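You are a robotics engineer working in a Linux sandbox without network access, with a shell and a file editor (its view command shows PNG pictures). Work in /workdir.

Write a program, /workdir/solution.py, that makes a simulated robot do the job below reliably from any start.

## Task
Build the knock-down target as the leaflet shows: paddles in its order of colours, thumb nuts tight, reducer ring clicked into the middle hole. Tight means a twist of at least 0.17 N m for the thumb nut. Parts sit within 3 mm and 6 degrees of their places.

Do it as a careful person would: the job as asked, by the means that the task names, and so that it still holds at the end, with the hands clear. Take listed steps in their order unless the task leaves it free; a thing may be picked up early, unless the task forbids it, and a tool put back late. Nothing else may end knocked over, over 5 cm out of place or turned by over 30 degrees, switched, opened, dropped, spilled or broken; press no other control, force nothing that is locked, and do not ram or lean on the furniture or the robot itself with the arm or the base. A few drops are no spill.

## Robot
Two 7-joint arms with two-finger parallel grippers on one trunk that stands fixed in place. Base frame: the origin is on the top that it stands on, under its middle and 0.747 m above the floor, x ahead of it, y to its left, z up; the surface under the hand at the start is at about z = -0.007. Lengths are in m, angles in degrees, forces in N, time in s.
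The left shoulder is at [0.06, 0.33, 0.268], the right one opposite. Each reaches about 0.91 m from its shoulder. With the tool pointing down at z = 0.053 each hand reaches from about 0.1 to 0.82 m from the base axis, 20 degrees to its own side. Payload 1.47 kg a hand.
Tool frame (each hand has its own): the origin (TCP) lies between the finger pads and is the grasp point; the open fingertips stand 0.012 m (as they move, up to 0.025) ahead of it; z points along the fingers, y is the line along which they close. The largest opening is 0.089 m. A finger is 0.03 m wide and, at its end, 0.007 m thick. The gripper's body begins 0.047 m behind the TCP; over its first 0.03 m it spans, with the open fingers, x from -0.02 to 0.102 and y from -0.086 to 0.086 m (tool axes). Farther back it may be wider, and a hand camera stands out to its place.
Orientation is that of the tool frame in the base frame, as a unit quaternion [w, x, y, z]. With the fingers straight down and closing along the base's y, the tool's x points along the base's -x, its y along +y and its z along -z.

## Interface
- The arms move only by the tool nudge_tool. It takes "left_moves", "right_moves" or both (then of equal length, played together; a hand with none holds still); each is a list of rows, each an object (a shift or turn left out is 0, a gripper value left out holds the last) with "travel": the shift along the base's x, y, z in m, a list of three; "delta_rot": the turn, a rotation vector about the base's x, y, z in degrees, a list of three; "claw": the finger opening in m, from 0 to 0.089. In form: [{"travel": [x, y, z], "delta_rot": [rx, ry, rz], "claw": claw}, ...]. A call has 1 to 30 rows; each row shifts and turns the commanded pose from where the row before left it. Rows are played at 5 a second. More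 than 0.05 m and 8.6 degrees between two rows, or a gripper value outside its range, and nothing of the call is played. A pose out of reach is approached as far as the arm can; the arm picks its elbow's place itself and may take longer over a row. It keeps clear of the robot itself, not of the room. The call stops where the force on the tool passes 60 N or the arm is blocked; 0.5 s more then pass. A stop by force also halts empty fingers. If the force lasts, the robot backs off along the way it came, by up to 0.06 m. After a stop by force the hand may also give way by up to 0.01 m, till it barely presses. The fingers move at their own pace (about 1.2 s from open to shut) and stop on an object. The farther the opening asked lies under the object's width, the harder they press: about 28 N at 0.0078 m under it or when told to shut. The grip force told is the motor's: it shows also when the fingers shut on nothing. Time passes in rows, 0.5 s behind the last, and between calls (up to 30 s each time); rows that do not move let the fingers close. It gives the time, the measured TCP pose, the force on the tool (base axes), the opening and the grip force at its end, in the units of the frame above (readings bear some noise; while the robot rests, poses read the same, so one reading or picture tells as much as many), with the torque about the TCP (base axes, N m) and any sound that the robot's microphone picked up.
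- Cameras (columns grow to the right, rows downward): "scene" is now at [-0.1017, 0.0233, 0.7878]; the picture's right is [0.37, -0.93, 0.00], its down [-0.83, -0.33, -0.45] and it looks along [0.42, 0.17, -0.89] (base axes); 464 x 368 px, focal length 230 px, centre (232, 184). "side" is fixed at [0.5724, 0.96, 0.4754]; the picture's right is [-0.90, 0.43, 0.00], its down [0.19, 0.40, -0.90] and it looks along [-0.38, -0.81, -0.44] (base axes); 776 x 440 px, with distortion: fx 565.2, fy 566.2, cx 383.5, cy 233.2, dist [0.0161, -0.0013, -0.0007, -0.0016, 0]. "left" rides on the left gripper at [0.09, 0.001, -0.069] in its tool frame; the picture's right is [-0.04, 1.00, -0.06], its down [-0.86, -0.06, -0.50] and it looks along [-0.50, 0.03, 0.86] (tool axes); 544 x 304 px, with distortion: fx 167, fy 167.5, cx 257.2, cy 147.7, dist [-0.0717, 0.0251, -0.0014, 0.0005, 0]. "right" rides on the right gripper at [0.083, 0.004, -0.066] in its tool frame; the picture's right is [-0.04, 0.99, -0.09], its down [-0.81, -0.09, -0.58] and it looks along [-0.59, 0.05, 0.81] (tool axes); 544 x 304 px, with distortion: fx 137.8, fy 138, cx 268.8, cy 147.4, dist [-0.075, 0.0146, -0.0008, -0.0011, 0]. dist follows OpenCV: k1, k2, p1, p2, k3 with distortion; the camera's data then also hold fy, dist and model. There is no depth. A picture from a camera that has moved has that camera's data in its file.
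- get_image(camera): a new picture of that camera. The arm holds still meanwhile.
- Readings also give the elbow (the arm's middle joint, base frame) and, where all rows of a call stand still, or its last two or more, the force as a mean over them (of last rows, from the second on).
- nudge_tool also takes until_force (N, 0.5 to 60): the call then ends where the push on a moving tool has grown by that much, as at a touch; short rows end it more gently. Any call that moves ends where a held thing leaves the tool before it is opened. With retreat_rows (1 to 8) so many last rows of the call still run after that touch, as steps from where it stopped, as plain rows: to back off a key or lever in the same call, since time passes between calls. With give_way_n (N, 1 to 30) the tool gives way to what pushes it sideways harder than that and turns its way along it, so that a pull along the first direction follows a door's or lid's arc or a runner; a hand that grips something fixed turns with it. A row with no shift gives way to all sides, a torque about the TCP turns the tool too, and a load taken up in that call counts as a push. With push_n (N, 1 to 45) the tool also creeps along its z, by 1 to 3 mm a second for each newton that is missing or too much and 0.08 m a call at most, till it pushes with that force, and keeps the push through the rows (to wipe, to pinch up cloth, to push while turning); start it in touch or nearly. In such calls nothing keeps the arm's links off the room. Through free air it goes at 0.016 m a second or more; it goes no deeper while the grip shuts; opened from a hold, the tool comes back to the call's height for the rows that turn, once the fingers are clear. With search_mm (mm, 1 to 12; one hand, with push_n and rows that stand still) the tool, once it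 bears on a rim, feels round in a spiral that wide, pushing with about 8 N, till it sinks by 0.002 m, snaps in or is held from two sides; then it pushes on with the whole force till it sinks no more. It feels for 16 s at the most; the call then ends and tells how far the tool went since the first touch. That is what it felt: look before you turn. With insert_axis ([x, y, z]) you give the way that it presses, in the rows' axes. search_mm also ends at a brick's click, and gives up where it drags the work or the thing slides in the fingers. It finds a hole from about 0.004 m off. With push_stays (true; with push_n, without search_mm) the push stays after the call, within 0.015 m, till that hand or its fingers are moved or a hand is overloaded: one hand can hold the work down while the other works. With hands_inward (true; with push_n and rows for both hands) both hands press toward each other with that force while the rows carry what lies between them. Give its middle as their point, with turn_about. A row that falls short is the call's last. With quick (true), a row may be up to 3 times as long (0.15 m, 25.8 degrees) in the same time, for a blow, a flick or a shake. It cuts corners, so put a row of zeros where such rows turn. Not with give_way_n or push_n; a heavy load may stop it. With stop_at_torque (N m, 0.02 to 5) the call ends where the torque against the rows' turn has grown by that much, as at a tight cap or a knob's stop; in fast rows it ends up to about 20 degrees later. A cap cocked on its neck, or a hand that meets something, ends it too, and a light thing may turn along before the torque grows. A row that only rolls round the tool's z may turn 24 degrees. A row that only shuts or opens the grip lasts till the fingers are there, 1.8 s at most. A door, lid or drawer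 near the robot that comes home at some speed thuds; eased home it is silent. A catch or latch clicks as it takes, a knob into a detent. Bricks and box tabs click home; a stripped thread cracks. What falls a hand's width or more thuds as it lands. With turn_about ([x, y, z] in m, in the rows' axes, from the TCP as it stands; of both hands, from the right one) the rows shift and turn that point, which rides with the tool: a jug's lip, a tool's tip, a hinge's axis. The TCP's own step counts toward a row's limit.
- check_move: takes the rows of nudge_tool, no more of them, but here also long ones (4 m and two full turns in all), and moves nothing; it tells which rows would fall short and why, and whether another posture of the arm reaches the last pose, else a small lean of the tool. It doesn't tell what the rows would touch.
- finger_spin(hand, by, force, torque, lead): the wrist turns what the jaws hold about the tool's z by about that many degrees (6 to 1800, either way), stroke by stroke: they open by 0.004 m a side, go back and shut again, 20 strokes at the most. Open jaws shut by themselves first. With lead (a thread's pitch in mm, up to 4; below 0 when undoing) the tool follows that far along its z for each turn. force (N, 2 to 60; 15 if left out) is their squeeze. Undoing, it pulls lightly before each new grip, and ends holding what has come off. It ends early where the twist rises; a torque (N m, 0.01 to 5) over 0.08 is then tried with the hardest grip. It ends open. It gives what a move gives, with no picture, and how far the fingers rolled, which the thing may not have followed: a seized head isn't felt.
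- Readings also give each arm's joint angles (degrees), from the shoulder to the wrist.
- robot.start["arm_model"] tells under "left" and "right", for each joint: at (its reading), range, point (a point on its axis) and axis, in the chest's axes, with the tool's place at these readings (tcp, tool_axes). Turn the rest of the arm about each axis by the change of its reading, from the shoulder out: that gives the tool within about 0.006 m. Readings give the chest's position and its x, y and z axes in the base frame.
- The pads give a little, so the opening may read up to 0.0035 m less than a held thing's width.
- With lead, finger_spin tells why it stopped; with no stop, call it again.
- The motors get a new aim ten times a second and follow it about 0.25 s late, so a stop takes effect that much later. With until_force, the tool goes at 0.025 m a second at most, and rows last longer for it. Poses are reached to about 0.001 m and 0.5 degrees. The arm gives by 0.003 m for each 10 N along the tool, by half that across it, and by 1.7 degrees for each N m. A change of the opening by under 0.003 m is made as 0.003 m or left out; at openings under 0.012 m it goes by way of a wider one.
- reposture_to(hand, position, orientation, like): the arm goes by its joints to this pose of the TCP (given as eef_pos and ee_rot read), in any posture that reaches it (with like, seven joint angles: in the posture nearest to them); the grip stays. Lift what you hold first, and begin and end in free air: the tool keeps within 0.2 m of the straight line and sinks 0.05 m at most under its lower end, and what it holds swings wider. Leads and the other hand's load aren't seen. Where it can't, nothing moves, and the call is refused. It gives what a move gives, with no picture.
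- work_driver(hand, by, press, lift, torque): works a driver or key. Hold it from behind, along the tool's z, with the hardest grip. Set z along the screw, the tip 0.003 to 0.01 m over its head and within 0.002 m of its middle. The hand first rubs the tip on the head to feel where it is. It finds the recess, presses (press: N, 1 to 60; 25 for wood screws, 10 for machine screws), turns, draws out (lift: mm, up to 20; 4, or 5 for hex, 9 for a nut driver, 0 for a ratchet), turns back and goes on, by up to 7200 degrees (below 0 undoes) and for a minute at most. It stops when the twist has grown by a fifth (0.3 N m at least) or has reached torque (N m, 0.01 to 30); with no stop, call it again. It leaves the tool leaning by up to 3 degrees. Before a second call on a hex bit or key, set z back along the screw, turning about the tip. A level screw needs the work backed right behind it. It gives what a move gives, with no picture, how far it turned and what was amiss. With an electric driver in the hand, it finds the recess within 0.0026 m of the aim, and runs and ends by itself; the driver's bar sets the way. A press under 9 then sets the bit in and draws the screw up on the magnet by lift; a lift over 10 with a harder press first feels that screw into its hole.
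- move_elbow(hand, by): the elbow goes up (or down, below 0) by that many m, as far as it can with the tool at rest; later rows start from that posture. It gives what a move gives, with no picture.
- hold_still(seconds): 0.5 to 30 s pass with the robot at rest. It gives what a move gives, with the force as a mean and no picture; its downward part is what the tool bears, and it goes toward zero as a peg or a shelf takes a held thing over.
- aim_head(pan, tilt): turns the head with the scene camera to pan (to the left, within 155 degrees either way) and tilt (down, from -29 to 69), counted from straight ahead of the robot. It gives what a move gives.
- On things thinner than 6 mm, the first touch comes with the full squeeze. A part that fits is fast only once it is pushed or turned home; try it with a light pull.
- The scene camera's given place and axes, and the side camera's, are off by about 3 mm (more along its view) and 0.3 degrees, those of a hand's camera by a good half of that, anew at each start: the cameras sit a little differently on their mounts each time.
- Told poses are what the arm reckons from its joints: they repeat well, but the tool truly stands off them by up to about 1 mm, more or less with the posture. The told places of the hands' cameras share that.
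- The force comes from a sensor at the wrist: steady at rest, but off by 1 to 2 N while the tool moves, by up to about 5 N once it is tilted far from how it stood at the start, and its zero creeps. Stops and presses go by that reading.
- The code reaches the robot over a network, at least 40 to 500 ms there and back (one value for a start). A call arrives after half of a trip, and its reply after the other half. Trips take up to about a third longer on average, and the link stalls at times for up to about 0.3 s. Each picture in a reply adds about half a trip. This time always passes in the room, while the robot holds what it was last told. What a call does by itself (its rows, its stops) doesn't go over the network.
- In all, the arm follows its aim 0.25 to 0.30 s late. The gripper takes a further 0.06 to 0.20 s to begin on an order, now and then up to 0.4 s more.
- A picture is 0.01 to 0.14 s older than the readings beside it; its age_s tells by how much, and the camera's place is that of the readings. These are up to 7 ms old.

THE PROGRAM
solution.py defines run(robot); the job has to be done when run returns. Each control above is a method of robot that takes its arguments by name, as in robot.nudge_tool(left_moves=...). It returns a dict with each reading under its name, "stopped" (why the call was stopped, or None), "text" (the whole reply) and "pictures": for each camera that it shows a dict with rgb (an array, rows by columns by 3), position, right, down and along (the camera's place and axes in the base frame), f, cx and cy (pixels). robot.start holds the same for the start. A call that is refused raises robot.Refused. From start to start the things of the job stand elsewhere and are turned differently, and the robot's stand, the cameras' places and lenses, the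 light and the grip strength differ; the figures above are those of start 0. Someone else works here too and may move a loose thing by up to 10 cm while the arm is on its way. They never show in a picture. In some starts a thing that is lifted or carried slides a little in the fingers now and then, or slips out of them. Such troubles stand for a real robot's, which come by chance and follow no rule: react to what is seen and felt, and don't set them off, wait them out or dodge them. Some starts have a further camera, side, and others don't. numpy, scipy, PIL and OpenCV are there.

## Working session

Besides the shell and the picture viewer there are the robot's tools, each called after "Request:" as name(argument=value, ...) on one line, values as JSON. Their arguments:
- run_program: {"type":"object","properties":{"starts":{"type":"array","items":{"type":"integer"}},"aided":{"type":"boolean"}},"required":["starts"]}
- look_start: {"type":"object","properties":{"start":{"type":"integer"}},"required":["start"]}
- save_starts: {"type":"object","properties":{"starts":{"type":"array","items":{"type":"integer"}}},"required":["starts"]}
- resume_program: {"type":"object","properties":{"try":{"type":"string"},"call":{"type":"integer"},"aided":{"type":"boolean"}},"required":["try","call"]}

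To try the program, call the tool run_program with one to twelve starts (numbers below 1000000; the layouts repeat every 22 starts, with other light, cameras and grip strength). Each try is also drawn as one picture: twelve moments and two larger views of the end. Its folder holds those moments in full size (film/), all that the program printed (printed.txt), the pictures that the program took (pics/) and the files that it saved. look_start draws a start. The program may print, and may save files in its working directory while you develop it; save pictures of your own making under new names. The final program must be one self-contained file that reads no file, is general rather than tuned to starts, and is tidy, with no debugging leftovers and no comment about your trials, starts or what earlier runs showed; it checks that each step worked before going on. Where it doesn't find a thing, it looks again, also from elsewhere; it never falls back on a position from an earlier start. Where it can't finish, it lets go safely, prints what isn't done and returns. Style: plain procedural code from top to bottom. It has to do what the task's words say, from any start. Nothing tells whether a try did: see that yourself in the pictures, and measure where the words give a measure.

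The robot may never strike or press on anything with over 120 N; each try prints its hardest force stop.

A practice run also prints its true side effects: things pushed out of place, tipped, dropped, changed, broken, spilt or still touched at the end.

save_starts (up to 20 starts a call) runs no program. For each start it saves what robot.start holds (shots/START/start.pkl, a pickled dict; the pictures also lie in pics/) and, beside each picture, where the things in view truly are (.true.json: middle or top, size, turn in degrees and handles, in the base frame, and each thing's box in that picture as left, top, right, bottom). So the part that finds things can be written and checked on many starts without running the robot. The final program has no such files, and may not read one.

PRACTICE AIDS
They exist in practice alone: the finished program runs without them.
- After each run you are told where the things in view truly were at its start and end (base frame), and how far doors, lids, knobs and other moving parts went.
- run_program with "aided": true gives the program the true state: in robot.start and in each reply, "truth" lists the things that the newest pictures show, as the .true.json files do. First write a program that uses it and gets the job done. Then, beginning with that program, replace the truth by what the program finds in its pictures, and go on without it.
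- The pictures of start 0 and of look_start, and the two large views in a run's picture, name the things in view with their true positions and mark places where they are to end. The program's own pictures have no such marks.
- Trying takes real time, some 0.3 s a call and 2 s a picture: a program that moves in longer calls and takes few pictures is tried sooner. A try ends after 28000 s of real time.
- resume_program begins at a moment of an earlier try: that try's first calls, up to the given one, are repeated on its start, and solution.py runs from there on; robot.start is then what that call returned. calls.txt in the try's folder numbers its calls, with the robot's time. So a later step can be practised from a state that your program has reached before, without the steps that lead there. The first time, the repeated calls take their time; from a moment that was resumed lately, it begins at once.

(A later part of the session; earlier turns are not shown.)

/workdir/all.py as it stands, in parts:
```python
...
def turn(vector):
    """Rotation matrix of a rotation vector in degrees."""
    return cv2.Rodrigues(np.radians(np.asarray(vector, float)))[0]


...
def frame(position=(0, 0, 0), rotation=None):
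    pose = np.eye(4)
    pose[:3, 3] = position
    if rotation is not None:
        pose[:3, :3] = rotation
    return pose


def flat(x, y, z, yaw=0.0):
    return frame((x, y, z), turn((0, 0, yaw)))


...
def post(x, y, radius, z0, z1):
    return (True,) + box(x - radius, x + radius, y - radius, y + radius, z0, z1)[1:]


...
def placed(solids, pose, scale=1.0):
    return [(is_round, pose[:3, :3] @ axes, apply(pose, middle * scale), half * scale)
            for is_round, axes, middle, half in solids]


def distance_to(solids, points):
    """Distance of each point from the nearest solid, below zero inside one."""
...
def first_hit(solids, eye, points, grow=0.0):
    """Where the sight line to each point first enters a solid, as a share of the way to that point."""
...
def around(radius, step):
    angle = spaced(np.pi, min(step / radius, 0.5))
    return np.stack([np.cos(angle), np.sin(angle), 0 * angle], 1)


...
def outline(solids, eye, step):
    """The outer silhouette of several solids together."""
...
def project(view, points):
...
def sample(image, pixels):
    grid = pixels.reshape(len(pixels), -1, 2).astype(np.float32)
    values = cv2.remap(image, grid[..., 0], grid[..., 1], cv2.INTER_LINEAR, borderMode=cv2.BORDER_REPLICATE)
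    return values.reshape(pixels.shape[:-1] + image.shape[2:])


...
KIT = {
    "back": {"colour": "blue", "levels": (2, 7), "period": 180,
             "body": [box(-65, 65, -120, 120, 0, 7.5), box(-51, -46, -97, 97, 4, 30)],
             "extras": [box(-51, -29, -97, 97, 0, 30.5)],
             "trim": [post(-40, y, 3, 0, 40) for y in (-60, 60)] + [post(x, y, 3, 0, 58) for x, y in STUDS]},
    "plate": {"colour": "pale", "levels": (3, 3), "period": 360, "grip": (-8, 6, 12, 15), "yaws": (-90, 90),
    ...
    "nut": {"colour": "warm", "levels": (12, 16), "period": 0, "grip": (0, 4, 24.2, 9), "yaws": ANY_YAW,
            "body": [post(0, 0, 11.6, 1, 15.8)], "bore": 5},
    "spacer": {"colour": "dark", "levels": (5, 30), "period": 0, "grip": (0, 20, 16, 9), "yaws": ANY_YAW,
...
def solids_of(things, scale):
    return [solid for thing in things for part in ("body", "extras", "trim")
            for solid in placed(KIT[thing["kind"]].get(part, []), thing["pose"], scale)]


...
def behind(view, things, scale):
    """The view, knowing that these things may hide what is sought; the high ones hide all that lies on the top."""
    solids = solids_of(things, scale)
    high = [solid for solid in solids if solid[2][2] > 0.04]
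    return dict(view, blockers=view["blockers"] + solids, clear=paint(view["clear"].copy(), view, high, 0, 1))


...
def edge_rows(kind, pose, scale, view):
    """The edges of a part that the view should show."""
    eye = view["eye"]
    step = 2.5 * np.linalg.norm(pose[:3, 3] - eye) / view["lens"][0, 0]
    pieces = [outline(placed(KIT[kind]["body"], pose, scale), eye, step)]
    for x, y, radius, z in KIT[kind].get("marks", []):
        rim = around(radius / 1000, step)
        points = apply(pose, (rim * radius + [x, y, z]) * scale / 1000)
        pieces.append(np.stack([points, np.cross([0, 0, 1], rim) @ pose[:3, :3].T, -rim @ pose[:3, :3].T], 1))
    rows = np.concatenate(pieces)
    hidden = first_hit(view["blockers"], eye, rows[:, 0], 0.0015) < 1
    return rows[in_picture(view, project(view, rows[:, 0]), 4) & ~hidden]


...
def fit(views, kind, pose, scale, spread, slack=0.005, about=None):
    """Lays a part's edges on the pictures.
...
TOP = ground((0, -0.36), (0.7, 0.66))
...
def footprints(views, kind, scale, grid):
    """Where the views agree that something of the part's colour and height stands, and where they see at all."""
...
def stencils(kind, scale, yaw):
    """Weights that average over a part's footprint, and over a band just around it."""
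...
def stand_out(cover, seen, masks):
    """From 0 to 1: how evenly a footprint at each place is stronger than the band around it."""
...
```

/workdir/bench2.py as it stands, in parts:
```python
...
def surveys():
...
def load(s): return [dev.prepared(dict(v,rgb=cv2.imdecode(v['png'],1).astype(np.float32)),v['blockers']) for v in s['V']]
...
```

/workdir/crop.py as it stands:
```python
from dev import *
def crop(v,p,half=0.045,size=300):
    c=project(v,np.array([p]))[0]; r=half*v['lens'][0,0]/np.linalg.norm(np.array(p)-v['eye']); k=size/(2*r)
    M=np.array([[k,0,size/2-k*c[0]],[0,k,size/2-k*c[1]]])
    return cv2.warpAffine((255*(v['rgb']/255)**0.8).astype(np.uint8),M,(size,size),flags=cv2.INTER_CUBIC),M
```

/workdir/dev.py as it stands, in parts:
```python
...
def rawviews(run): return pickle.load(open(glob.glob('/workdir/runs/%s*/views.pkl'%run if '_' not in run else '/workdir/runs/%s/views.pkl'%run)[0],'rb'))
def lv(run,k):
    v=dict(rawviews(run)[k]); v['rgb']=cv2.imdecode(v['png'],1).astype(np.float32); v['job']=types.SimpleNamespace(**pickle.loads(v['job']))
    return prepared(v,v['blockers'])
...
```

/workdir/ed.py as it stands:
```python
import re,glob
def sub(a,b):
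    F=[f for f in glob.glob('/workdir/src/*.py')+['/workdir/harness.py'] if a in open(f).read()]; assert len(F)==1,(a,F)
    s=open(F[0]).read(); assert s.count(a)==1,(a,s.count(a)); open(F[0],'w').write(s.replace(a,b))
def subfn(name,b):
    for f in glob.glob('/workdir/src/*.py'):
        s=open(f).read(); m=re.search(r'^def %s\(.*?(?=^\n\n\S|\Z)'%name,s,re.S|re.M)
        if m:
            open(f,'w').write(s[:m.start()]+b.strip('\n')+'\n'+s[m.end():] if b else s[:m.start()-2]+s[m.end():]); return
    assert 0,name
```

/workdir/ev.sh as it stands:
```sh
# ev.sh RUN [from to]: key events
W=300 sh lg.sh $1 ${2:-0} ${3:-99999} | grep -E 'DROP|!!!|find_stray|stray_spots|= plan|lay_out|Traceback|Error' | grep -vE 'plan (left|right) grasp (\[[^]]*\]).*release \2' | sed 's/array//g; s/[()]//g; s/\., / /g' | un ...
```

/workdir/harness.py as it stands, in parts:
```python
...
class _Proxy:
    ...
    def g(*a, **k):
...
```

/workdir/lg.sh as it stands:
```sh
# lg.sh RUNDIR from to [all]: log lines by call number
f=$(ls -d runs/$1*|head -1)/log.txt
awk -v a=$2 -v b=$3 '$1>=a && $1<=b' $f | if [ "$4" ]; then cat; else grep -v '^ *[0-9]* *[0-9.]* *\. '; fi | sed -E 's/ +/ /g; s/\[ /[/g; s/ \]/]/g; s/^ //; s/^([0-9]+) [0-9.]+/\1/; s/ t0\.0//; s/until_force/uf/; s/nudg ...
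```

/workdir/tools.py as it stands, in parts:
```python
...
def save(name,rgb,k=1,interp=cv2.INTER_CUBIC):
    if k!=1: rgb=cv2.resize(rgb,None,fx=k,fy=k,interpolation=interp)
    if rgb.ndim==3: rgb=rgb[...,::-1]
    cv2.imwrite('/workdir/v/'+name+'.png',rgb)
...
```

View /workdir/v/a.png

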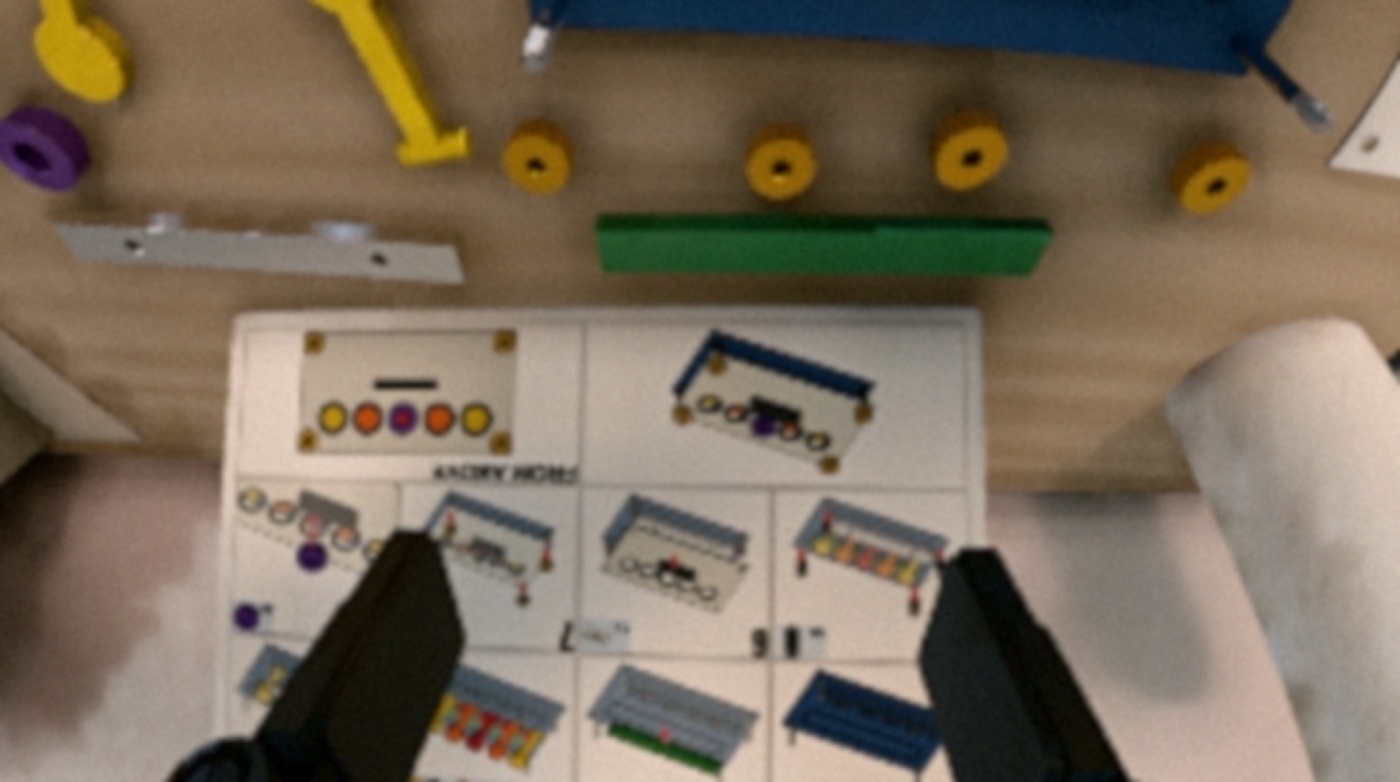

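```bash
cd /workdir && cat > t20.py <<'E'
from crop import *
import dev,glob
sets=[]
for run,a,b,p in (('026_start64',987,1009,(.358,.076)),('026_start78',1092,1114,(.3197,.1173))):
    R=rawviews(run); V=[lv(run,i) for i,r in enumerate(R) if a<r['n']<=b]; s=V[0]['job'].scale
    sets.append((V,flat(*p,.063*s)@frame(rotation=turn((180,0,0))),s))
for run in ('026_start64','026_start76','026_start62'):
    V=[lv(run,i) for i in range(12,18)]; J=V[-1]['job']
    for t in [t for t in J.loose if t['kind']=='nut'][:2]: sets.append((V,t['pose'],J.scale))
for body in ([post(0,0,11.6,1,15.8)],[post(0,0,11.8,6,15.8),post(0,0,6.5,0,6)],[post(0,0,11.8,5,15.8),post(0,0,6.5,0,6)],[post(0,0,11.8,4,15.8),post(0,0,6.5,0,6)],[post(0,0,11.8,3,15.8),post(0,0,6.5,0,6)],[post(0,0,12.2,5,15.8),post(0,0,6.5,0,6)]):
    KIT['nut']['body']=body
    rs=[fit(V,'nut',p,s,(.003,.003,.003,0,0,0,.03)) for V,p,s in sets]
    print(body[0][3]*1e3,'\n sup',np.array([r['support'] for r in rs]),'\n dz ',np.array([(r['pose']-x[1])[2,3]*1e3 for r,x in zip(rs,sets)]),'\n sc ',np.array([r['scale']/x[2] for r,x in zip(rs,sets)]))
E
python3 t20.py; for s in 62 68 72 76; do echo == $s; n=$(grep -m1 'did not get hold of the paddle' runs/026_start$s/log.txt | awk '{print $1}'); W=190 sh lg.sh 026_start$s $((n-6)) $((n)) all | grep -v 'fit paddle'; done; grep -n -E 'force|block' runs/026_start{62,68,83}/log.txt | grep -v until_force | cut -c1-330
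```

```text
[11.6 11.6  7.4] 
 sup [0.84 0.83 0.74 0.85 0.85 0.78 0.85 0.82] 
 dz  [-3.02 -3.01  0.63  1.    0.6   0.57  0.92  0.83] 
 sc  [0.99 0.99 1.   0.98 1.   1.   0.99 1.  ]
[11.8 11.8  4.9] 
 sup [0.96 0.93 0.68 0.85 0.84 0.65 0.75 0.65] 
 dz  [ 0.64  0.3  -0.47 -1.04 -0.51  0.1  -0.12  0.31] 
 sc  [1.03 1.03 1.01 1.02 1.02 1.01 1.01 1.  ]
[11.8 11.8  5.4] 
 sup [0.95 0.94 0.76 0.85 0.91 0.75 0.79 0.75] 
 dz  [-0.14 -0.41 -0.48 -0.63 -0.41 -0.31 -0.01  0.13] 
 sc  [1.02 1.02 1.01 1.01 1.02 1.02 1.01 1.  ]
[11.8 11.8  5.9] 
 sup [0.95 0.92 0.75 0.86 0.88 0.79 0.84 0.83] 
 dz  [-0.92 -1.08 -0.4  -0.21 -0.19 -0.14  0.12  0.25] 
 sc  [1.01 1.01 1.01 1.   1.01 1.01 1.   1.  ]
[11.8 11.8  6.4] 
 sup [0.9  0.9  0.72 0.86 0.9  0.77 0.85 0.83] 
 dz  [-1.67 -1.73  0.12  0.26 -0.01  0.04  0.35  0.42] 
 sc  [1.   1.   1.   0.99 1.   1.01 1.   1.  ]
[12.2 12.2  5.4] 
 sup [0.95 0.93 0.76 0.88 0.88 0.77 0.82 0.78] 
 dz  [-0.42 -0.69 -0.8  -0.5  -0.42 -0.36 -0.17 -0.19] 
 sc  [1.   1.   1.   0.99 1.   1.   1.   0.99]
== 62
166 . l 9 [312.8 -87.1 112.6] y-4.2 t0.2 F [0.4, -0.1, -0.2] M [0.04, 0.04, 0.0] g 0.0696 0.0 E-13/51 
168 = look #27
168 = find_parts paddle [0.79 orange, 0.74 orange, 0.72 red]
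169 . l 1 [312.4 -86.7 112.7] y-4.4 t0.1 F [-0.2, -0.2, 0.0] M [0.03, -0.04, 0.0] g 0.0219 0.1 E-13/51 
170 . l 14 uf: 6 [313.7 -87. 48.3] y-3.9 t0.3 F [-0.2, 0.0, -0.1] M [0.02, -0.04, 0.0] g 0.0219 0.1 E-14/48 
171 . l 7 uf: 6 [313.7 -86.9 27.4] y-3.9 t0.3 F [-0.3, 0.0, 0.0] M [0.01, -0.05, 0.01] g 0.0219 0.0 E-15/47 
172 . l 1 [313.7 -87. 27.4] y-3.9 t0.3 F [-0.5, 0.1, 0.0] M [0.0, -0.08, 0.01] g 0.0015 0.1 E-15/47 
172 !!! pick the fingers did not get hold of the paddle
172 > back_off
== 68
196 . r 9 [395.6 -3.5 112.4] y-6.3 t0.3 F [-0.4, 0.1, -0.1] M [-0.03, -0.05, 0.01] g 0.0701 0.1 E1/55
198 = look #32
198 = find_parts paddle [0.75 red]
199 . r 1 [395.4 -3. 112.7] y-6.1 t0.1 F [-0.5, 0.2, -0.2] M [-0.04, -0.08, 0.0] g 0.0232 0.0 E1/55
200 . r 14 uf: 6 [396.1 -1.7 46.9] y-6.5 t0.4 F [-0.3, 0.3, -0.3] M [-0.03, -0.06, 0.0] g 0.0232 0.0 E2/53
201 . r 7 uf: 6 [396.7 -1.5 27.6] y-6.5 t0.1 F [-0.4, 0.2, -0.2] M [-0.03, -0.07, 0.0] g 0.0232 0.0 E2/52
202 . r 1 [396.7 -1.5 27.6] y-6.5 t0.1 F [-0.3, 0.1, -0.3] M [-0.02, -0.06, 0.01] g 0.0043 0.1 E2/52
202 !!! pick the fingers did not get hold of the paddle
202 > back_off
== 72
237 . r 11 [339.5 32.4 112.7] y-20.4 t0.1 F [-0.3, -0.3, -0.1] M [0.06, -0.05, 0.01] g 0.0706 0.1 E1/55 
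239 = look #47
239 = find_parts paddle [0.76 orange, 0.75 orange, 0.57 yellow]
240 . r 1 [339.6 32.6 112.7] y-20.1 t0.1 F [-0.3, 0.1, 0.1] M [0.0, -0.05, 0.0] g 0.0216 0.0 E1/55 
241 . r 14 uf: 6 [340.1 32.9 47.5] y-20.1 t0.1 F [-0.1, 0.0, 0.2] M [0.0, -0.02, 0.0] g 0.0216 0.0 E1/54 
242 . r 7 uf: 6 [340.6 33.2 27.] y-20.1 t0.1 F [-0.2, 0.1, 0.3] M [0.0, -0.01, 0.0] g 0.0216 0.0 E2/53 
243 . r 1 [340.3 33.2 26.9] y-20.1 t0.1 F [-0.2, 0.1, 0.4] M [0.0, -0.02, 0.01] g 0.0011 0.1 E2/53 
243 !!! pick the fingers did not get hold of the paddle
243 > back_off
== 76
191 . r 8 [157.2 40.5 112.3] y-4.2 t0.3 F [0.2, 0.5, 0.0] M [-0.07, 0.05, -0.01] g 0.0705 0.1 E1/56 
193 = look #31
193 = find_parts paddle [0.84 red]
194 . r 1 [157.2 40.8 112.1] y-4.1 t0.2 F [0.2, 0.6, -0.1] M [-0.09, 0.05, -0.01] g 0.0217 0.1 E1/56 
195 . r 13 uf: 6 [157. 41. 47.] y-3.7 t0.3 F [0.0, 0.4, 0.2] M [-0.06, 0.02, -0.01] g 0.0217 0.1 E-1/56 
196 . r 7 uf: 6 [157. 41. 27.6] y-3.7 t0.4 F [0.1, 0.3, 0.0] M [-0.07, 0.03, 0.0] g 0.0217 0.1 E-1/55 
197 . r 1 [157. 40.9 27.5] y-3.7 t0.4 F [0.1, 0.3, 0.1] M [-0.06, 0.03, 0.0] g 0.0036 0.1 E-1/55 
197 !!! pick the fingers did not get hold of the paddle
197 > back_off
runs/026_start62/log.txt:1358:1070 1639.0     . nudge l 8 {'push_n': 40} [359.9 211.2  81.1] y-18.6 t0.2 F [-1.0, 0.4, 0.4] M [-0.04, -0.19, 0.05] g 0.0096 0.0 E-6/56  heard: snap stops so far: 1, the hardest at 66 N stopped in row 6 (left hand): the force on the tool passed its limit at 66 N (the readings are from after the sto
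```

```bash
cd /workdir && W=170 sh lg.sh 026_start72 0 175 | grep -E 'find_parts|fit nut|fit ring|!!!|measure_back' | head -60; W=150 sh ev.sh 026_start72 600 1500 | head -30
```

```text
37 = measure_back f 250 level -2.8 scale 0.9217 sup 0.97 [0.925]
70 = measure_back f 168 level -2.2 scale 0.9206 sup 0.97 [0.925]
89 = find_parts plate [0.89 ]
89 = find_parts strip [0.91 ]
89 = find_parts bar [0.92 ]
89 = find_parts paddle [0.76 orange, 0.75 orange, 0.70 yellow, 0.69 yellow, 0.69 red]
89 = fit ring sup 0.98 d [-1.5 0.2 0.] r[0. 0. 0.] at [346.5 -133.8 0.] y0.0 
89 = find_parts ring [0.83 ]
89 = fit nut sup 0.87 d [-0.2 -1.2 0.] r[0. 0. 0.] at [425.8 46.8 0.] y0.0 TRUE [429. 126.] y160.0 t0 z[-0.002, 0.012]
89 = fit nut sup 0.23 d [4.1 -0.7 0.] r[0. 0. 0.] at [598.1 79.3 0.] y0.0 TRUE [429. 126.] y160.0 t0 z[-0.002, 0.012]
89 = fit nut sup 0.48 d [-0.6 0.5 0.] r[0. 0. 0.] at [417.4 218.5 0.] y0.0 TRUE [418. 218.] y144.0 t0 z[-0.002, 0.012]
89 = fit nut sup 0.49 d [-1.8 -1. 0.] r[0. 0. 0.] at [442.2 263. 0.] y0.0 TRUE [443. 263.] y166.0 t0 z[-0.002, 0.012]
89 = find_parts nut [0.63 ]
89 = find_parts spacer [0.92 , 0.91 , 0.90 , 0.88 ]
109 = find_parts plate [0.89 ]
109 = find_parts strip [0.90 ]
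109 = find_parts bar [0.92 ]
109 = find_parts paddle [0.75 orange, 0.75 orange, 0.71 yellow, 0.68 red, 0.67 yellow]
109 = fit ring sup 0.98 d [-1.5 0.1 0.] r[0. 0. 0.] at [346.5 -133.9 0.] y0.0 
109 = find_parts ring [0.83 ]
109 = fit nut sup 0.74 d [-0.2 -1.2 0.] r[0. 0. 0.] at [425.8 46.8 0.] y0.0 TRUE [429. 126.] y160.0 t0 z[-0.002, 0.012]
109 = fit nut sup 0.50 d [-0.7 0.4 0.] r[0. 0. 0.] at [417.3 218.4 0.] y0.0 TRUE [418. 218.] y144.0 t0 z[-0.002, 0.012]
109 = fit nut sup 0.27 d [4.7 -1. 0.] r[0. 0. 0.] at [598.7 79. 0.] y0.0 TRUE [429. 126.] y160.0 t0 z[-0.002, 0.012]
109 = fit nut sup 0.12 d [0.3 0.9 0.] r[0. 0. 0.] at [660.3 -349.1 0.] y0.0 TRUE [429. 126.] y160.0 t0 z[-0.002, 0.012]
109 = find_parts nut [0.58 ]
109 = find_parts spacer [0.92 , 0.92 , 0.90 , 0.88 ]
129 = find_parts plate [0.88 ]
129 = find_parts strip [0.90 ]
129 = find_parts bar [0.93 ]
129 = find_parts paddle [0.76 orange, 0.74 orange, 0.69 yellow, 0.68 red, 0.65 yellow]
129 = fit ring sup 0.91 d [0.1 -0.1 0.] r[0. 0. 0.] at [346.1 -134.1 0.] y0.0 
129 = find_parts ring [0.77 ]
129 = fit nut sup 0.31 d [1.7 -0.1 0.] r[0. 0. 0.] at [585.7 79.9 0.] y0.0 TRUE [429. 126.] y160.0 t0 z[-0.002, 0.012]
129 = fit nut sup 0.19 d [0.6 3.2 0.] r[0. 0. 0.] at [664.6 -346.8 0.] y0.0 TRUE [429. 126.] y160.0 t0 z[-0.002, 0.012]
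129 = fit nut sup 0.75 d [-0.8 -1.2 0.] r[0. 0. 0.] at [425.2 46.8 0.] y0.0 TRUE [429. 126.] y160.0 t0 z[-0.002, 0.012]
129 = find_parts nut [0.51 ]
129 = find_parts spacer [0.90 , 0.89 , 0.88 , 0.87 , 0.52 ]
149 = find_parts plate [0.88 ]
149 = find_parts strip [0.89 ]
149 = find_parts bar [0.92 ]
149 = find_parts paddle [0.76 orange, 0.74 orange, 0.72 yellow, 0.70 yellow, 0.70 red]
149 = fit ring sup 0.96 d [-1.3 0.1 0.] r[0. 0. 0.] at [346.7 -133.9 0.] y0.0 
149 = find_parts ring [0.81 ]
149 = fit nut sup 0.74 d [0.4 -1. 0.] r[0. 0. 0.] at [426.4 47. 0.] y0.0 TRUE [429. 126.] y160.0 t0 z[-0.002, 0.012]
149 = fit nut sup 0.19 d [5. -1.5 0.] r[0. 0. 0.] at [613. 78.5 0.] y0.0 TRUE [429. 126.] y160.0 t0 z[-0.002, 0.012]
149 = fit nut sup 0.41 d [-2.3 -0.8 0.] r[0. 0. 0.] at [441.7 263.2 0.] y0.0 TRUE [443. 263.] y166.0 t0 z[-0.002, 0.012]
149 = fit nut sup 0.52 d [-1.3 -1.2 0.] r[0. 0. 0.] at [416.7 218.8 0.] y0.0 TRUE [418. 218.] y144.0 t0 z[-0.002, 0.012]
149 = fit nut sup 0.37 d [-1.6 0.6 0.] r[0. 0. 0.] at [428.4 126.6 0.] y0.0 TRUE [429. 126.] y160.0 t0 z[-0.002, 0.012]
149 = find_parts nut [0.61 ]
149 = find_parts spacer [0.92 , 0.92 , 0.91 , 0.87 ]
169 = find_parts plate [0.89 ]
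169 = find_parts strip [0.91 ]
169 = find_parts bar [0.92 ]
169 = find_parts paddle [0.76 orange, 0.76 orange, 0.69 yellow, 0.69 yellow, 0.68 red]
169 = fit ring sup 0.96 d [-1.5 0.1 0.] r[0. 0. 0.] at [346.5 -133.9 0.] y0.0 
169 = find_parts ring [0.82 ]
169 = fit nut sup 0.82 d [-0.3 -1.2 0.] r[0. 0. 0.] at [425.7 46.8 0.] y0.0 TRUE [429. 126.] y160.0 t0 z[-0.002, 0.012]
169 = fit nut sup 0.48 d [-0.9 0.4 0.] r[0. 0. 0.] at [417.1 218.4 0.] y0.0 TRUE [418. 218.] y144.0 t0 z[-0.002, 0.012]
169 = fit nut sup 0.21 d [4.1 -0.6 0.] r[0. 0. 0.] at [598.1 79.4 0.] y0.0 TRUE [429. 126.] y160.0 t0 z[-0.002, 0.012]
169 = fit nut sup 0.61 d [-1.5 0.8 0.] r[0. 0. 0.] at [428.5 126.8 0.] y0.0 TRUE [429. 126.] y160.0 t0 z[-0.002, 0.012]
605 = plan right grasp [204.9 339.6 43.9] y30.0 release [374.1 88.6 51.3] y133.2 t0.0 w15 checks 10
614 !!! pick the fingers did not get hold of the spacer
651 = plan right grasp [204.8 339.4 43.9] y15.0 release [374.1 89. 51.3] y133.2 t0.0 w15 checks 9
684 = plan left grasp [347.8 426.6 30.9] y-5.0 release [321.3 189.6 71.5] y-91.7 t0.0 w11 checks 4
729 = plan left grasp [426. 46.7 29.1] y-105.0 release [379.1 283.9 72.4] y-79.3 t0.0 w22 checks 3
837 !!! do_step no loose nut is to be seen
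867 = stray_spots [[398 74.], [246 258.], [412 252.], [406 156.], [388 -240.], [96 464.]]
889 = find_strays [[428.7 126.7 12.2] y157.7 t90.0 merit 0.43 True TRUE [429. 126.] y160.0 t0 z[-0.002, 0.012]]
912 = find_strays [[429.5 126.1 13.5] y151.0 t90.0 merit 0.44 True TRUE [429. 126.] y160.0 t0 z[-0.002, 0.012]]
935 = find_strays [[386.8 182.9 55.6] y7.1 t90.0 merit 0.35 True TRUE [418. 218.] y144.0 t0 z[-0.002, 0.012]]
958 = find_strays [[410.3 256.6 11.6] y-41.2 t90.0 merit 0.31 True TRUE [443. 263.] y166.0 t0 z[-0.002, 0.012]]
981 = find_strays [[428.4 127.2 9.9] y138.1 t90.0 merit 0.37 True TRUE [429. 126.] y160.0 t0 z[-0.002, 0.012]]
1004 = find_strays [[429.3 126. 13.3] y-24.7 t90.0 merit 0.47 True TRUE [429. 126.] y160.0 t0 z[-0.002, 0.012]]
1027 = find_strays [[431.2 125.5 13.1] y-26.1 t90.0 merit 0.39 True TRUE [429. 126.] y160.0 t0 z[-0.002, 0.012]]
1027 > lay_out nut 
(1 x plan None) 1042 = plan left grasp [429.3 126. 33.8] y-24.7 release [220. -60. 31.6] y5.3 t0.0 w22 checks 3
1057 > lay_out nut 
1063 = plan left grasp [195.2 -62.3 33.6] y-174.7 t28.0 release [198.9 -67.8 32.2] y20.3 t62.0 w22 checks 4
1071 !!! pick the fingers did not get hold of the nut
1101 = stray_spots [[398 76.], [612 -80.], [240 254.], [408 154.], [96 466.], [390 -242.]]
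1123 = find_strays [[221.4 -60.4 10.5] y-95.5 t90.0 merit 0.55 True TRUE [222. -61.] y-165.0 t0 z[-0.002, 0.012]]
1146 = find_strays [[405.1 72.1 7.9] y87.2 t90.0 merit 0.31 True TRUE [418. 218.] y144.0 t0 z[-0.002, 0.012]]
1169 = find_strays []
1192 = find_strays [[244. 262.7 7.3] y-171.1 merit 0.26 None TRUE [418. 218.] y144.0 t0 z[-0.002, 0.012]]
1192 > lay_out nut 
1198 = plan right grasp [219. -85.2 33.] y-95.5 t28.0 release [197.8 -63.7 32.2] y9.5 t62.0 w22 checks 23
1203 = plan right grasp [221.4 -60.4 30.9] y84.5 release [220. -60. 31.6] y114.5 t0.0 w22 checks 3
1219 > lay_out nut 
1226 = plan right grasp [209.7 -37.3 33.6] y114.5 t28.0 release [241.1 -67.9 32.2] y159.5 t62.0 w22 checks 5
1239 !!! pick the fingers did not get hold of the nut
```

```bash
cd /workdir && cat > t20.py <<'E'
from crop import *
V=[lv('026_start72',i) for i in range(12,18)]
save('a',mosaic([v['rgb'].astype(np.uint8) for v in V[:4]],2))
E
python3 t20.py
```

```text
(no output)
```

View /workdir/v/a.png

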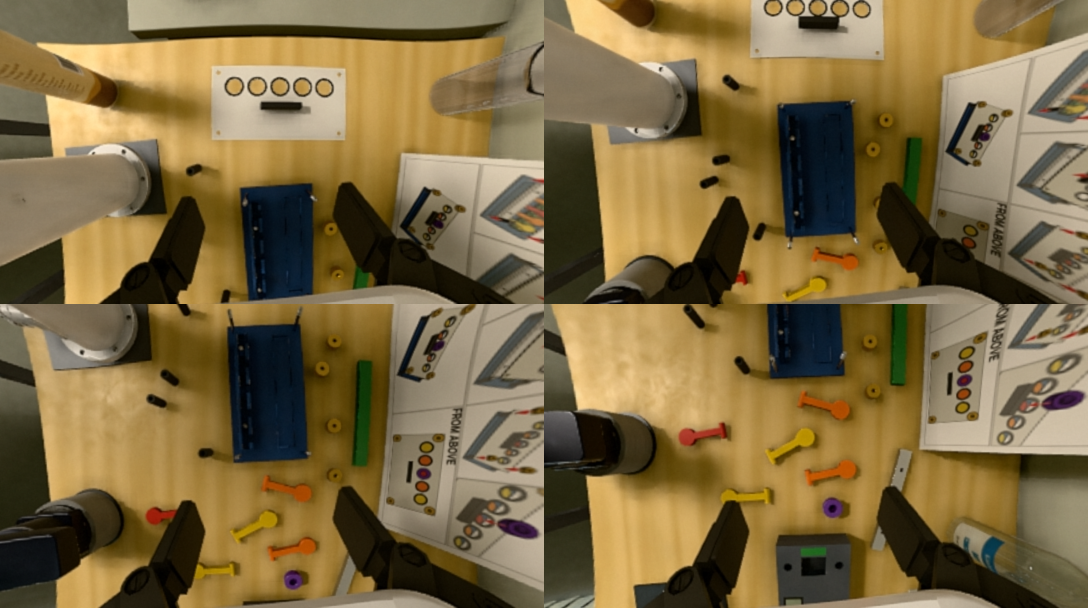

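```bash
cd /workdir; cat bench2.py; cat > t20.py <<'E'
from crop import *
run='026_start72'
R=rawviews(run); ims=[]
for k in (13,14): 
    for p in ((.418,.218,.012),(.429,.126,.012)): ims.append(crop(lv(run,k),p,.03,240)[0])
ks=[i for i,r in enumerate(R) if 729<r['n']<=740][1:2]
for k in ks: ims.append(crop(lv(run,k),(.426,.047,.012),.03,240)[0])
ks=[i for i,r in enumerate(R) if 867<r['n']<=889]
for k in ks: ims.append(crop(lv(run,k),(.429,.126,.012),.03,240)[0])
save('a',mosaic(ims[:10],5))
for k in [13,14]+ks:
    v=lv(run,k)
    for p in ((.418,.218),(.429,.126)):
        c=np.array([*p,.0148]); print(k,*[np.median(sample(v['rgb'],project(v,c+r*around(1,.3))),0).round() for r in (0,.007,.022,.035)])
E
python3 t20.py
```

```text
# survey benchmark: true vs false candidates (score, support) per kind
from dev import *
import dev,os,sys
def surveys():
    f='/workdir/surveys.pkl'; S=pickle.load(open(f,'rb')) if os.path.exists(f) else {}
    for d in sorted(glob.glob('runs/*/views.pkl')):
        run=d.split('/')[1]; st=int(run.split('start')[1])
        if run<'019' or st in S: continue
        R=rawviews(run); k=next((i for i in range(len(R)) if pickle.loads(R[i]['job'])['loose']),0)
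        if k<5: continue
        J=pickle.loads(R[k]['job'])
        S[st]=dict(run=run,V=[{a:b for a,b in R[i].items() if a!='job'} for i in range(k-5,k)],scale=J['scale'],back=J['back'],loose=J['loose'])
    pickle.dump(S,open(f,'wb')); return S
def load(s): return [dev.prepared(dict(v,rgb=cv2.imdecode(v['png'],1).astype(np.float32)),v['blockers']) for v in s['V']]
def rate(s,V,kind):
    T=[np.array(t['centre'][:2]) for v in V for t in v['truth'] or [] if kind in t['name'].split()]+[t['pose'][:2,3] for t in s['loose'] if t['kind']==kind and t['merit']>.6]
    others=[dict(kind='back',pose=s['back'])]+[t for t in s['loose'] if list(KIT).index(t['kind'])<list(KIT).index(kind)]
    W=[behind(v,others,s['scale']) for v in V]; good,bad=[],[]
    for score,pose in likely_poses(W,kind,s['scale'],TOP)[:16]:
        if distance_to(solids_of(others,s['scale']),pose[:3,3]+[0,0,.007])<.005: continue
        r=np.array([np.linalg.norm(v['eye']-pose[:3,3]) for v in W]); near=[v for v,a in zip(W,r) if a<1.5*r.min()]
        t=fit(near,kind,pose,s['scale'],(.01,.01,0,0,0,5 if KIT[kind]['period'] else 0))
        ok=any(np.linalg.norm(t['pose'][:2,3]-p)<.006 for p in T)
        if kind=='spacer' and bare_around(near,pose,.02)<=.35:
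            if ok: print('   bare!',s['run'])
            continue
        (good if ok else bad).append((score,t['support']))
        if ok: others.append(t)
    return good,bad
NEED=dict(plate=1,strip=1,bar=1,paddle=5,ring=1,nut=4,spacer=4)
if __name__=='__main__':
    for st,s in sorted(surveys().items()):
        V=load(s); out=[]
        for kind in sys.argv[1:]:
            g,b=rate(s,V,kind); m=lambda x:x[0]*x[1]**.5; f=lambda x:'%2.0f/%2.0f'%(99*x[0],99*x[1])
            out.append(f(min(g,key=m,default=(0,0)))+('!' if len(g)<NEED[kind] else ' ')+f(max(b,key=m,default=(0,0))))
        print('%2d'%st,' | '.join(out))
13 [56. 31.  0.] [123.  89.   7.] [90. 66.  5.] [95. 71.  9.]
13 [27. 21.  6.] [27. 19.  4.] [27. 20.  4.] [84. 62. 10.]
14 [44. 22.  0.] [120.  87.   8.] [84. 61.  4.] [91. 67.  8.]
14 [50. 27.  0.] [114.  83.   7.] [92. 68.  7.] [96. 70. 10.]
128 [60. 36.  0.] [105.  76.   7.] [82. 59.  1.] [89. 65.  8.]
128 [37. 18.  0.] [113.  82.   5.] [103.  77.  10.] [117.  87.  15.]
129 [31. 13.  0.] [89. 63.  3.] [68. 49.  0.] [77. 55.  6.]
129 [31. 13.  0.] [98. 71.  4.] [88. 64.  5.] [104.  77.  13.]
130 [35. 16.  0.] [97. 68.  2.] [82. 59.  1.] [96. 69.  8.]
130 [22. 10.  0.] [96. 69.  3.] [98. 72.  7.] [115.  85.  17.]
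131 [31. 13.  0.] [115.  82.   3.] [83. 60.  1.] [93. 68.  5.]
131 [40. 19.  0.] [120.  87.   4.] [102.  76.  12.] [107.  80.  15.]
132 [29. 10.  0.] [126.  91.   8.] [75. 54.  2.] [96. 70.  8.]
132 [42. 20.  0.] [129.  92.   6.] [101.  75.  11.] [107.  80.  15.]
```

View /workdir/v/a.png

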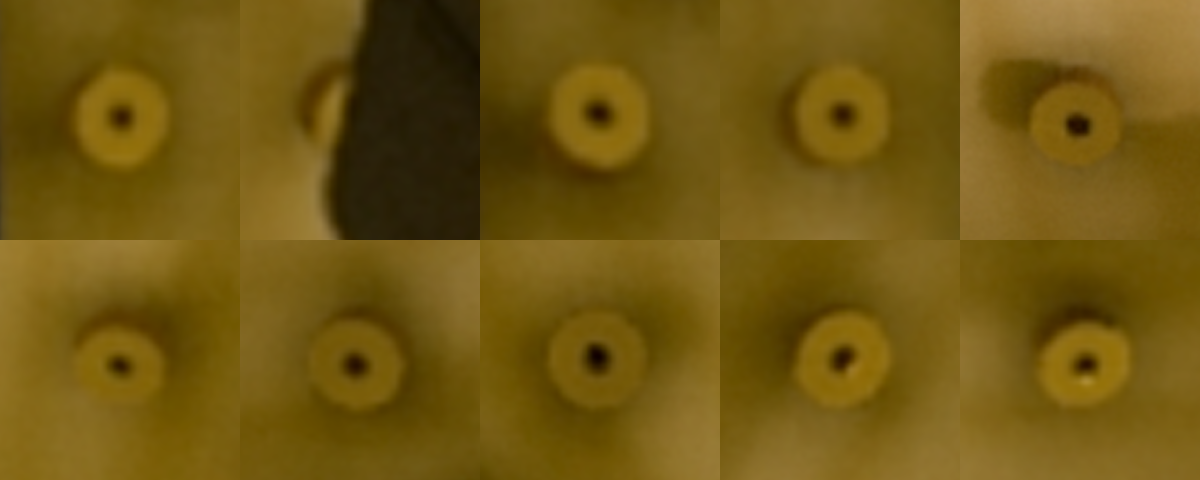

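```bash
cd /workdir && cp -r src src_v4 && cat > e1.py <<'E'
from ed import *
sub('''            "body": [post(0, 0, 11.6, 1, 15.8)], "bore": 5},''','''            "body": [post(0, 0, 12, 4.5, 15.8), post(0, 0, 6.5, 0, 4.5)],
            "marks": [(0, 0, 2.9, 15.8), (0, 0, 2.9, 0)], "bore": 5},''')
sub('''    pieces = [outline(placed(KIT[kind]["body"], pose, scale), eye, step)]
''','''    body = placed(KIT[kind]["body"], pose, scale)
    pieces = [outline(body, eye, step)]
''')
sub('''        pieces.append(np.stack([points, np.cross([0, 0, 1], rim) @ pose[:3, :3].T, -rim @ pose[:3, :3].T], 1))
''','''        rows = np.stack([points, np.cross([0, 0, 1], rim) @ pose[:3, :3].T, -rim @ pose[:3, :3].T], 1)
        pieces.append(rows[first_hit(body, eye, points) > 0.99])
''')
E
python3 e1.py; cat > t21.py <<'E'
from bench2 import *
out={}
for st,s in sorted(surveys().items()):
    V=load(s); kind='nut'; sc=s['scale']
    T=[np.array(t['centre'][:2]) for v in V for t in v['truth'] or [] if kind in t['name'].split()]+[t['pose'][:2,3] for t in s['loose'] if t['kind']==kind and t['merit']>.55]
    others=[dict(kind='back',pose=s['back'])]+[t for t in s['loose'] if list(KIT).index(t['kind'])<list(KIT).index(kind)]
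    W=[behind(v,others,sc) for v in V]
    cover,seen=footprints(W,kind,sc,TOP); ins,bor=stencils(kind,round(sc,2),0); cen=0*ins; cen[len(cen)//2,len(cen)//2]=1
    a=stand_out(cover,seen,[ins,bor]); b=stand_out(cover,seen,[ins,cen]); best=(a+b)/2
    pk=sorted(map(tuple,np.argwhere((best==ndimage.maximum_filter(best,9))&(best>.3))),key=lambda p:-best[p])[:12]
    L=[]
    for p in pk:
        pose=flat(*TOP[p])
        if distance_to(solids_of(others,sc),pose[:3,3]+[0,0,.007])<.005: continue
        r=np.array([np.linalg.norm(v['eye']-pose[:3,3]) for v in W]); near=[v for v,x in zip(W,r) if x<1.5*r.min()]
        t=fit(near,kind,pose,sc,(.01,.01,0,0,0,0)); ok=any(np.linalg.norm(t['pose'][:2,3]-q)<.006 for q in T)
        L.append((ok,a[p],b[p],t['support'],*TOP[p][:2]))
        if ok: others.append(t)
    L=np.array(L); out[st]=L; m=(L[:,1]+L[:,2])/2*L[:,3]**.5; g=L[:,0]>0
    print(st,g.sum(),L[g][m[g].argmin(),1:4],'%.2f |'%m[g].min(),*( ('%.2f'%m[~g].max(),L[~g][m[~g].argmax(),1:]) if (~g).any() else ()))
pickle.dump(out,open('nuts.pkl','wb'))
E
time python3 t21.py
```

```text
0 4 [0.78 0.37 0.91] 0.55 | 0.18 [0.12 0.57 0.29 0.23 0.55]
1 4 [0.92 0.91 0.71] 0.77 | 0.14 [0.21 0.57 0.13 0.59 0.08]
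2 4 [0.9  0.77 0.91] 0.80 | 0.16 [0.38 0.47 0.15 0.6  0.11]
3 4 [0.87 0.77 0.78] 0.72 | 0.19 [ 0.24  0.62  0.19  0.48 -0.13]
4 3 [ 0.82 -0.12  0.85] 0.32 | 0.18 [0.17 0.46 0.32 0.62 0.04]
5 4 [0.86 0.5  0.9 ] 0.64 | 0.27 [ 0.44  0.48  0.35  0.66 -0.35]
6 4 [0.88 0.24 0.83] 0.51 | 0.20 [0.25 0.65 0.19 0.59 0.02]
7 4 [0.86 0.89 0.73] 0.75 | 0.20 [0.12 0.69 0.24 0.69 0.37]
8 4 [ 0.82 -0.14  0.67] 0.28 | 0.17 [0.2  0.51 0.24 0.62 0.03]
9 4 [0.89 0.49 0.84] 0.64 | 0.22 [0.27 0.52 0.3  0.57 0.05]
10 4 [0.86 0.57 0.86] 0.66 | 0.33 [0.43 0.9  0.24 0.3  0.56]
11 4 [0.83 0.82 0.78] 0.72 | 0.38 [0.41 0.85 0.36 0.14 0.64]
23 4 [0.91 0.82 0.73] 0.74 | 0.18 [0.23 0.56 0.22 0.59 0.13]
27 4 [0.87 0.82 0.85] 0.78 | 0.24 [0.5  0.49 0.24 0.69 0.32]
28 4 [0.86 0.31 0.93] 0.57 | 0.22 [0.19 0.52 0.38 0.22 0.66]
30 4 [0.87 0.59 0.82] 0.66 | 0.21 [0.2  0.54 0.3  0.62 0.03]
32 4 [0.85 0.45 0.78] 0.57 | 0.38 [0.33 0.92 0.37 0.3  0.56]
35 4 [0.84 0.69 0.78] 0.68 | 0.20 [ 0.22  0.43  0.37  0.38 -0.35]
44 4 [0.77 0.63 0.82] 0.63 | 0.21 [0.22 0.62 0.26 0.01 0.49]
49 4 [0.91 0.71 0.86] 0.75 | 0.36 [ 0.52  0.53  0.46  0.65 -0.35]
56 4 [0.87 0.27 0.78] 0.50 | 0.19 [0.16 0.55 0.28 0.58 0.11]
57 4 [0.87 0.86 0.78] 0.77 | 0.20 [ 0.04  0.65  0.32  0.21 -0.31]
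58 4 [0.85 0.85 0.89] 0.80 | 0.31 [0.05 0.94 0.38 0.26 0.59]
59 4 [0.9  0.59 0.89] 0.70 | 0.20 [0.37 0.52 0.2  0.6  0.03]
60 4 [0.88 0.59 0.86] 0.68 | 0.20 [0.23 0.54 0.25 0.61 0.03]
61 4 [ 0.89 -0.    0.86] 0.41 | 0.15 [0.15 0.53 0.19 0.59 0.03]
62 4 [0.84 0.87 0.73] 0.73 | 0.15 [0.07 0.62 0.19 0.33 0.55]
63 4 [0.89 0.7  0.81] 0.71 | 0.19 [0.3  0.51 0.23 0.6  0.09]
64 4 [0.94 0.83 0.65] 0.72 | 0.20 [ 0.41  0.39  0.26  0.22 -0.32]
65 4 [0.88 0.71 0.88] 0.75 | 0.16 [0.35 0.54 0.13 0.6  0.05]
67 4 [0.89 0.54 0.87] 0.67 | 0.25 [0.42 0.49 0.31 0.1  0.64]
68 4 [0.9  0.72 0.86] 0.75 | 0.34 [0.35 0.72 0.41 0.08 0.61]
71 4 [0.77 0.84 0.79] 0.72 | 0.25 [ 0.46  0.5   0.27  0.65 -0.35]
72 4 [0.62 0.88 0.7 ] 0.63 | 0.18 [0.19 0.65 0.19 0.59 0.02]
74 4 [0.88 0.68 0.77] 0.69 | 0.28 [0.27 0.58 0.43 0.1  0.65]
76 4 [0.87 0.92 0.79] 0.80 | 0.18 [0.47 0.4  0.18 0.24 0.4 ]
78 4 [0.88 0.69 0.88] 0.74 | 0.19 [0.18 0.56 0.25 0.58 0.16]
83 4 [0.89 0.83 0.85] 0.79 | 0.17 [0.16 0.59 0.2  0.59 0.08]
real	0m23.937s
user	0m23.655s
sys	0m0.755s
```

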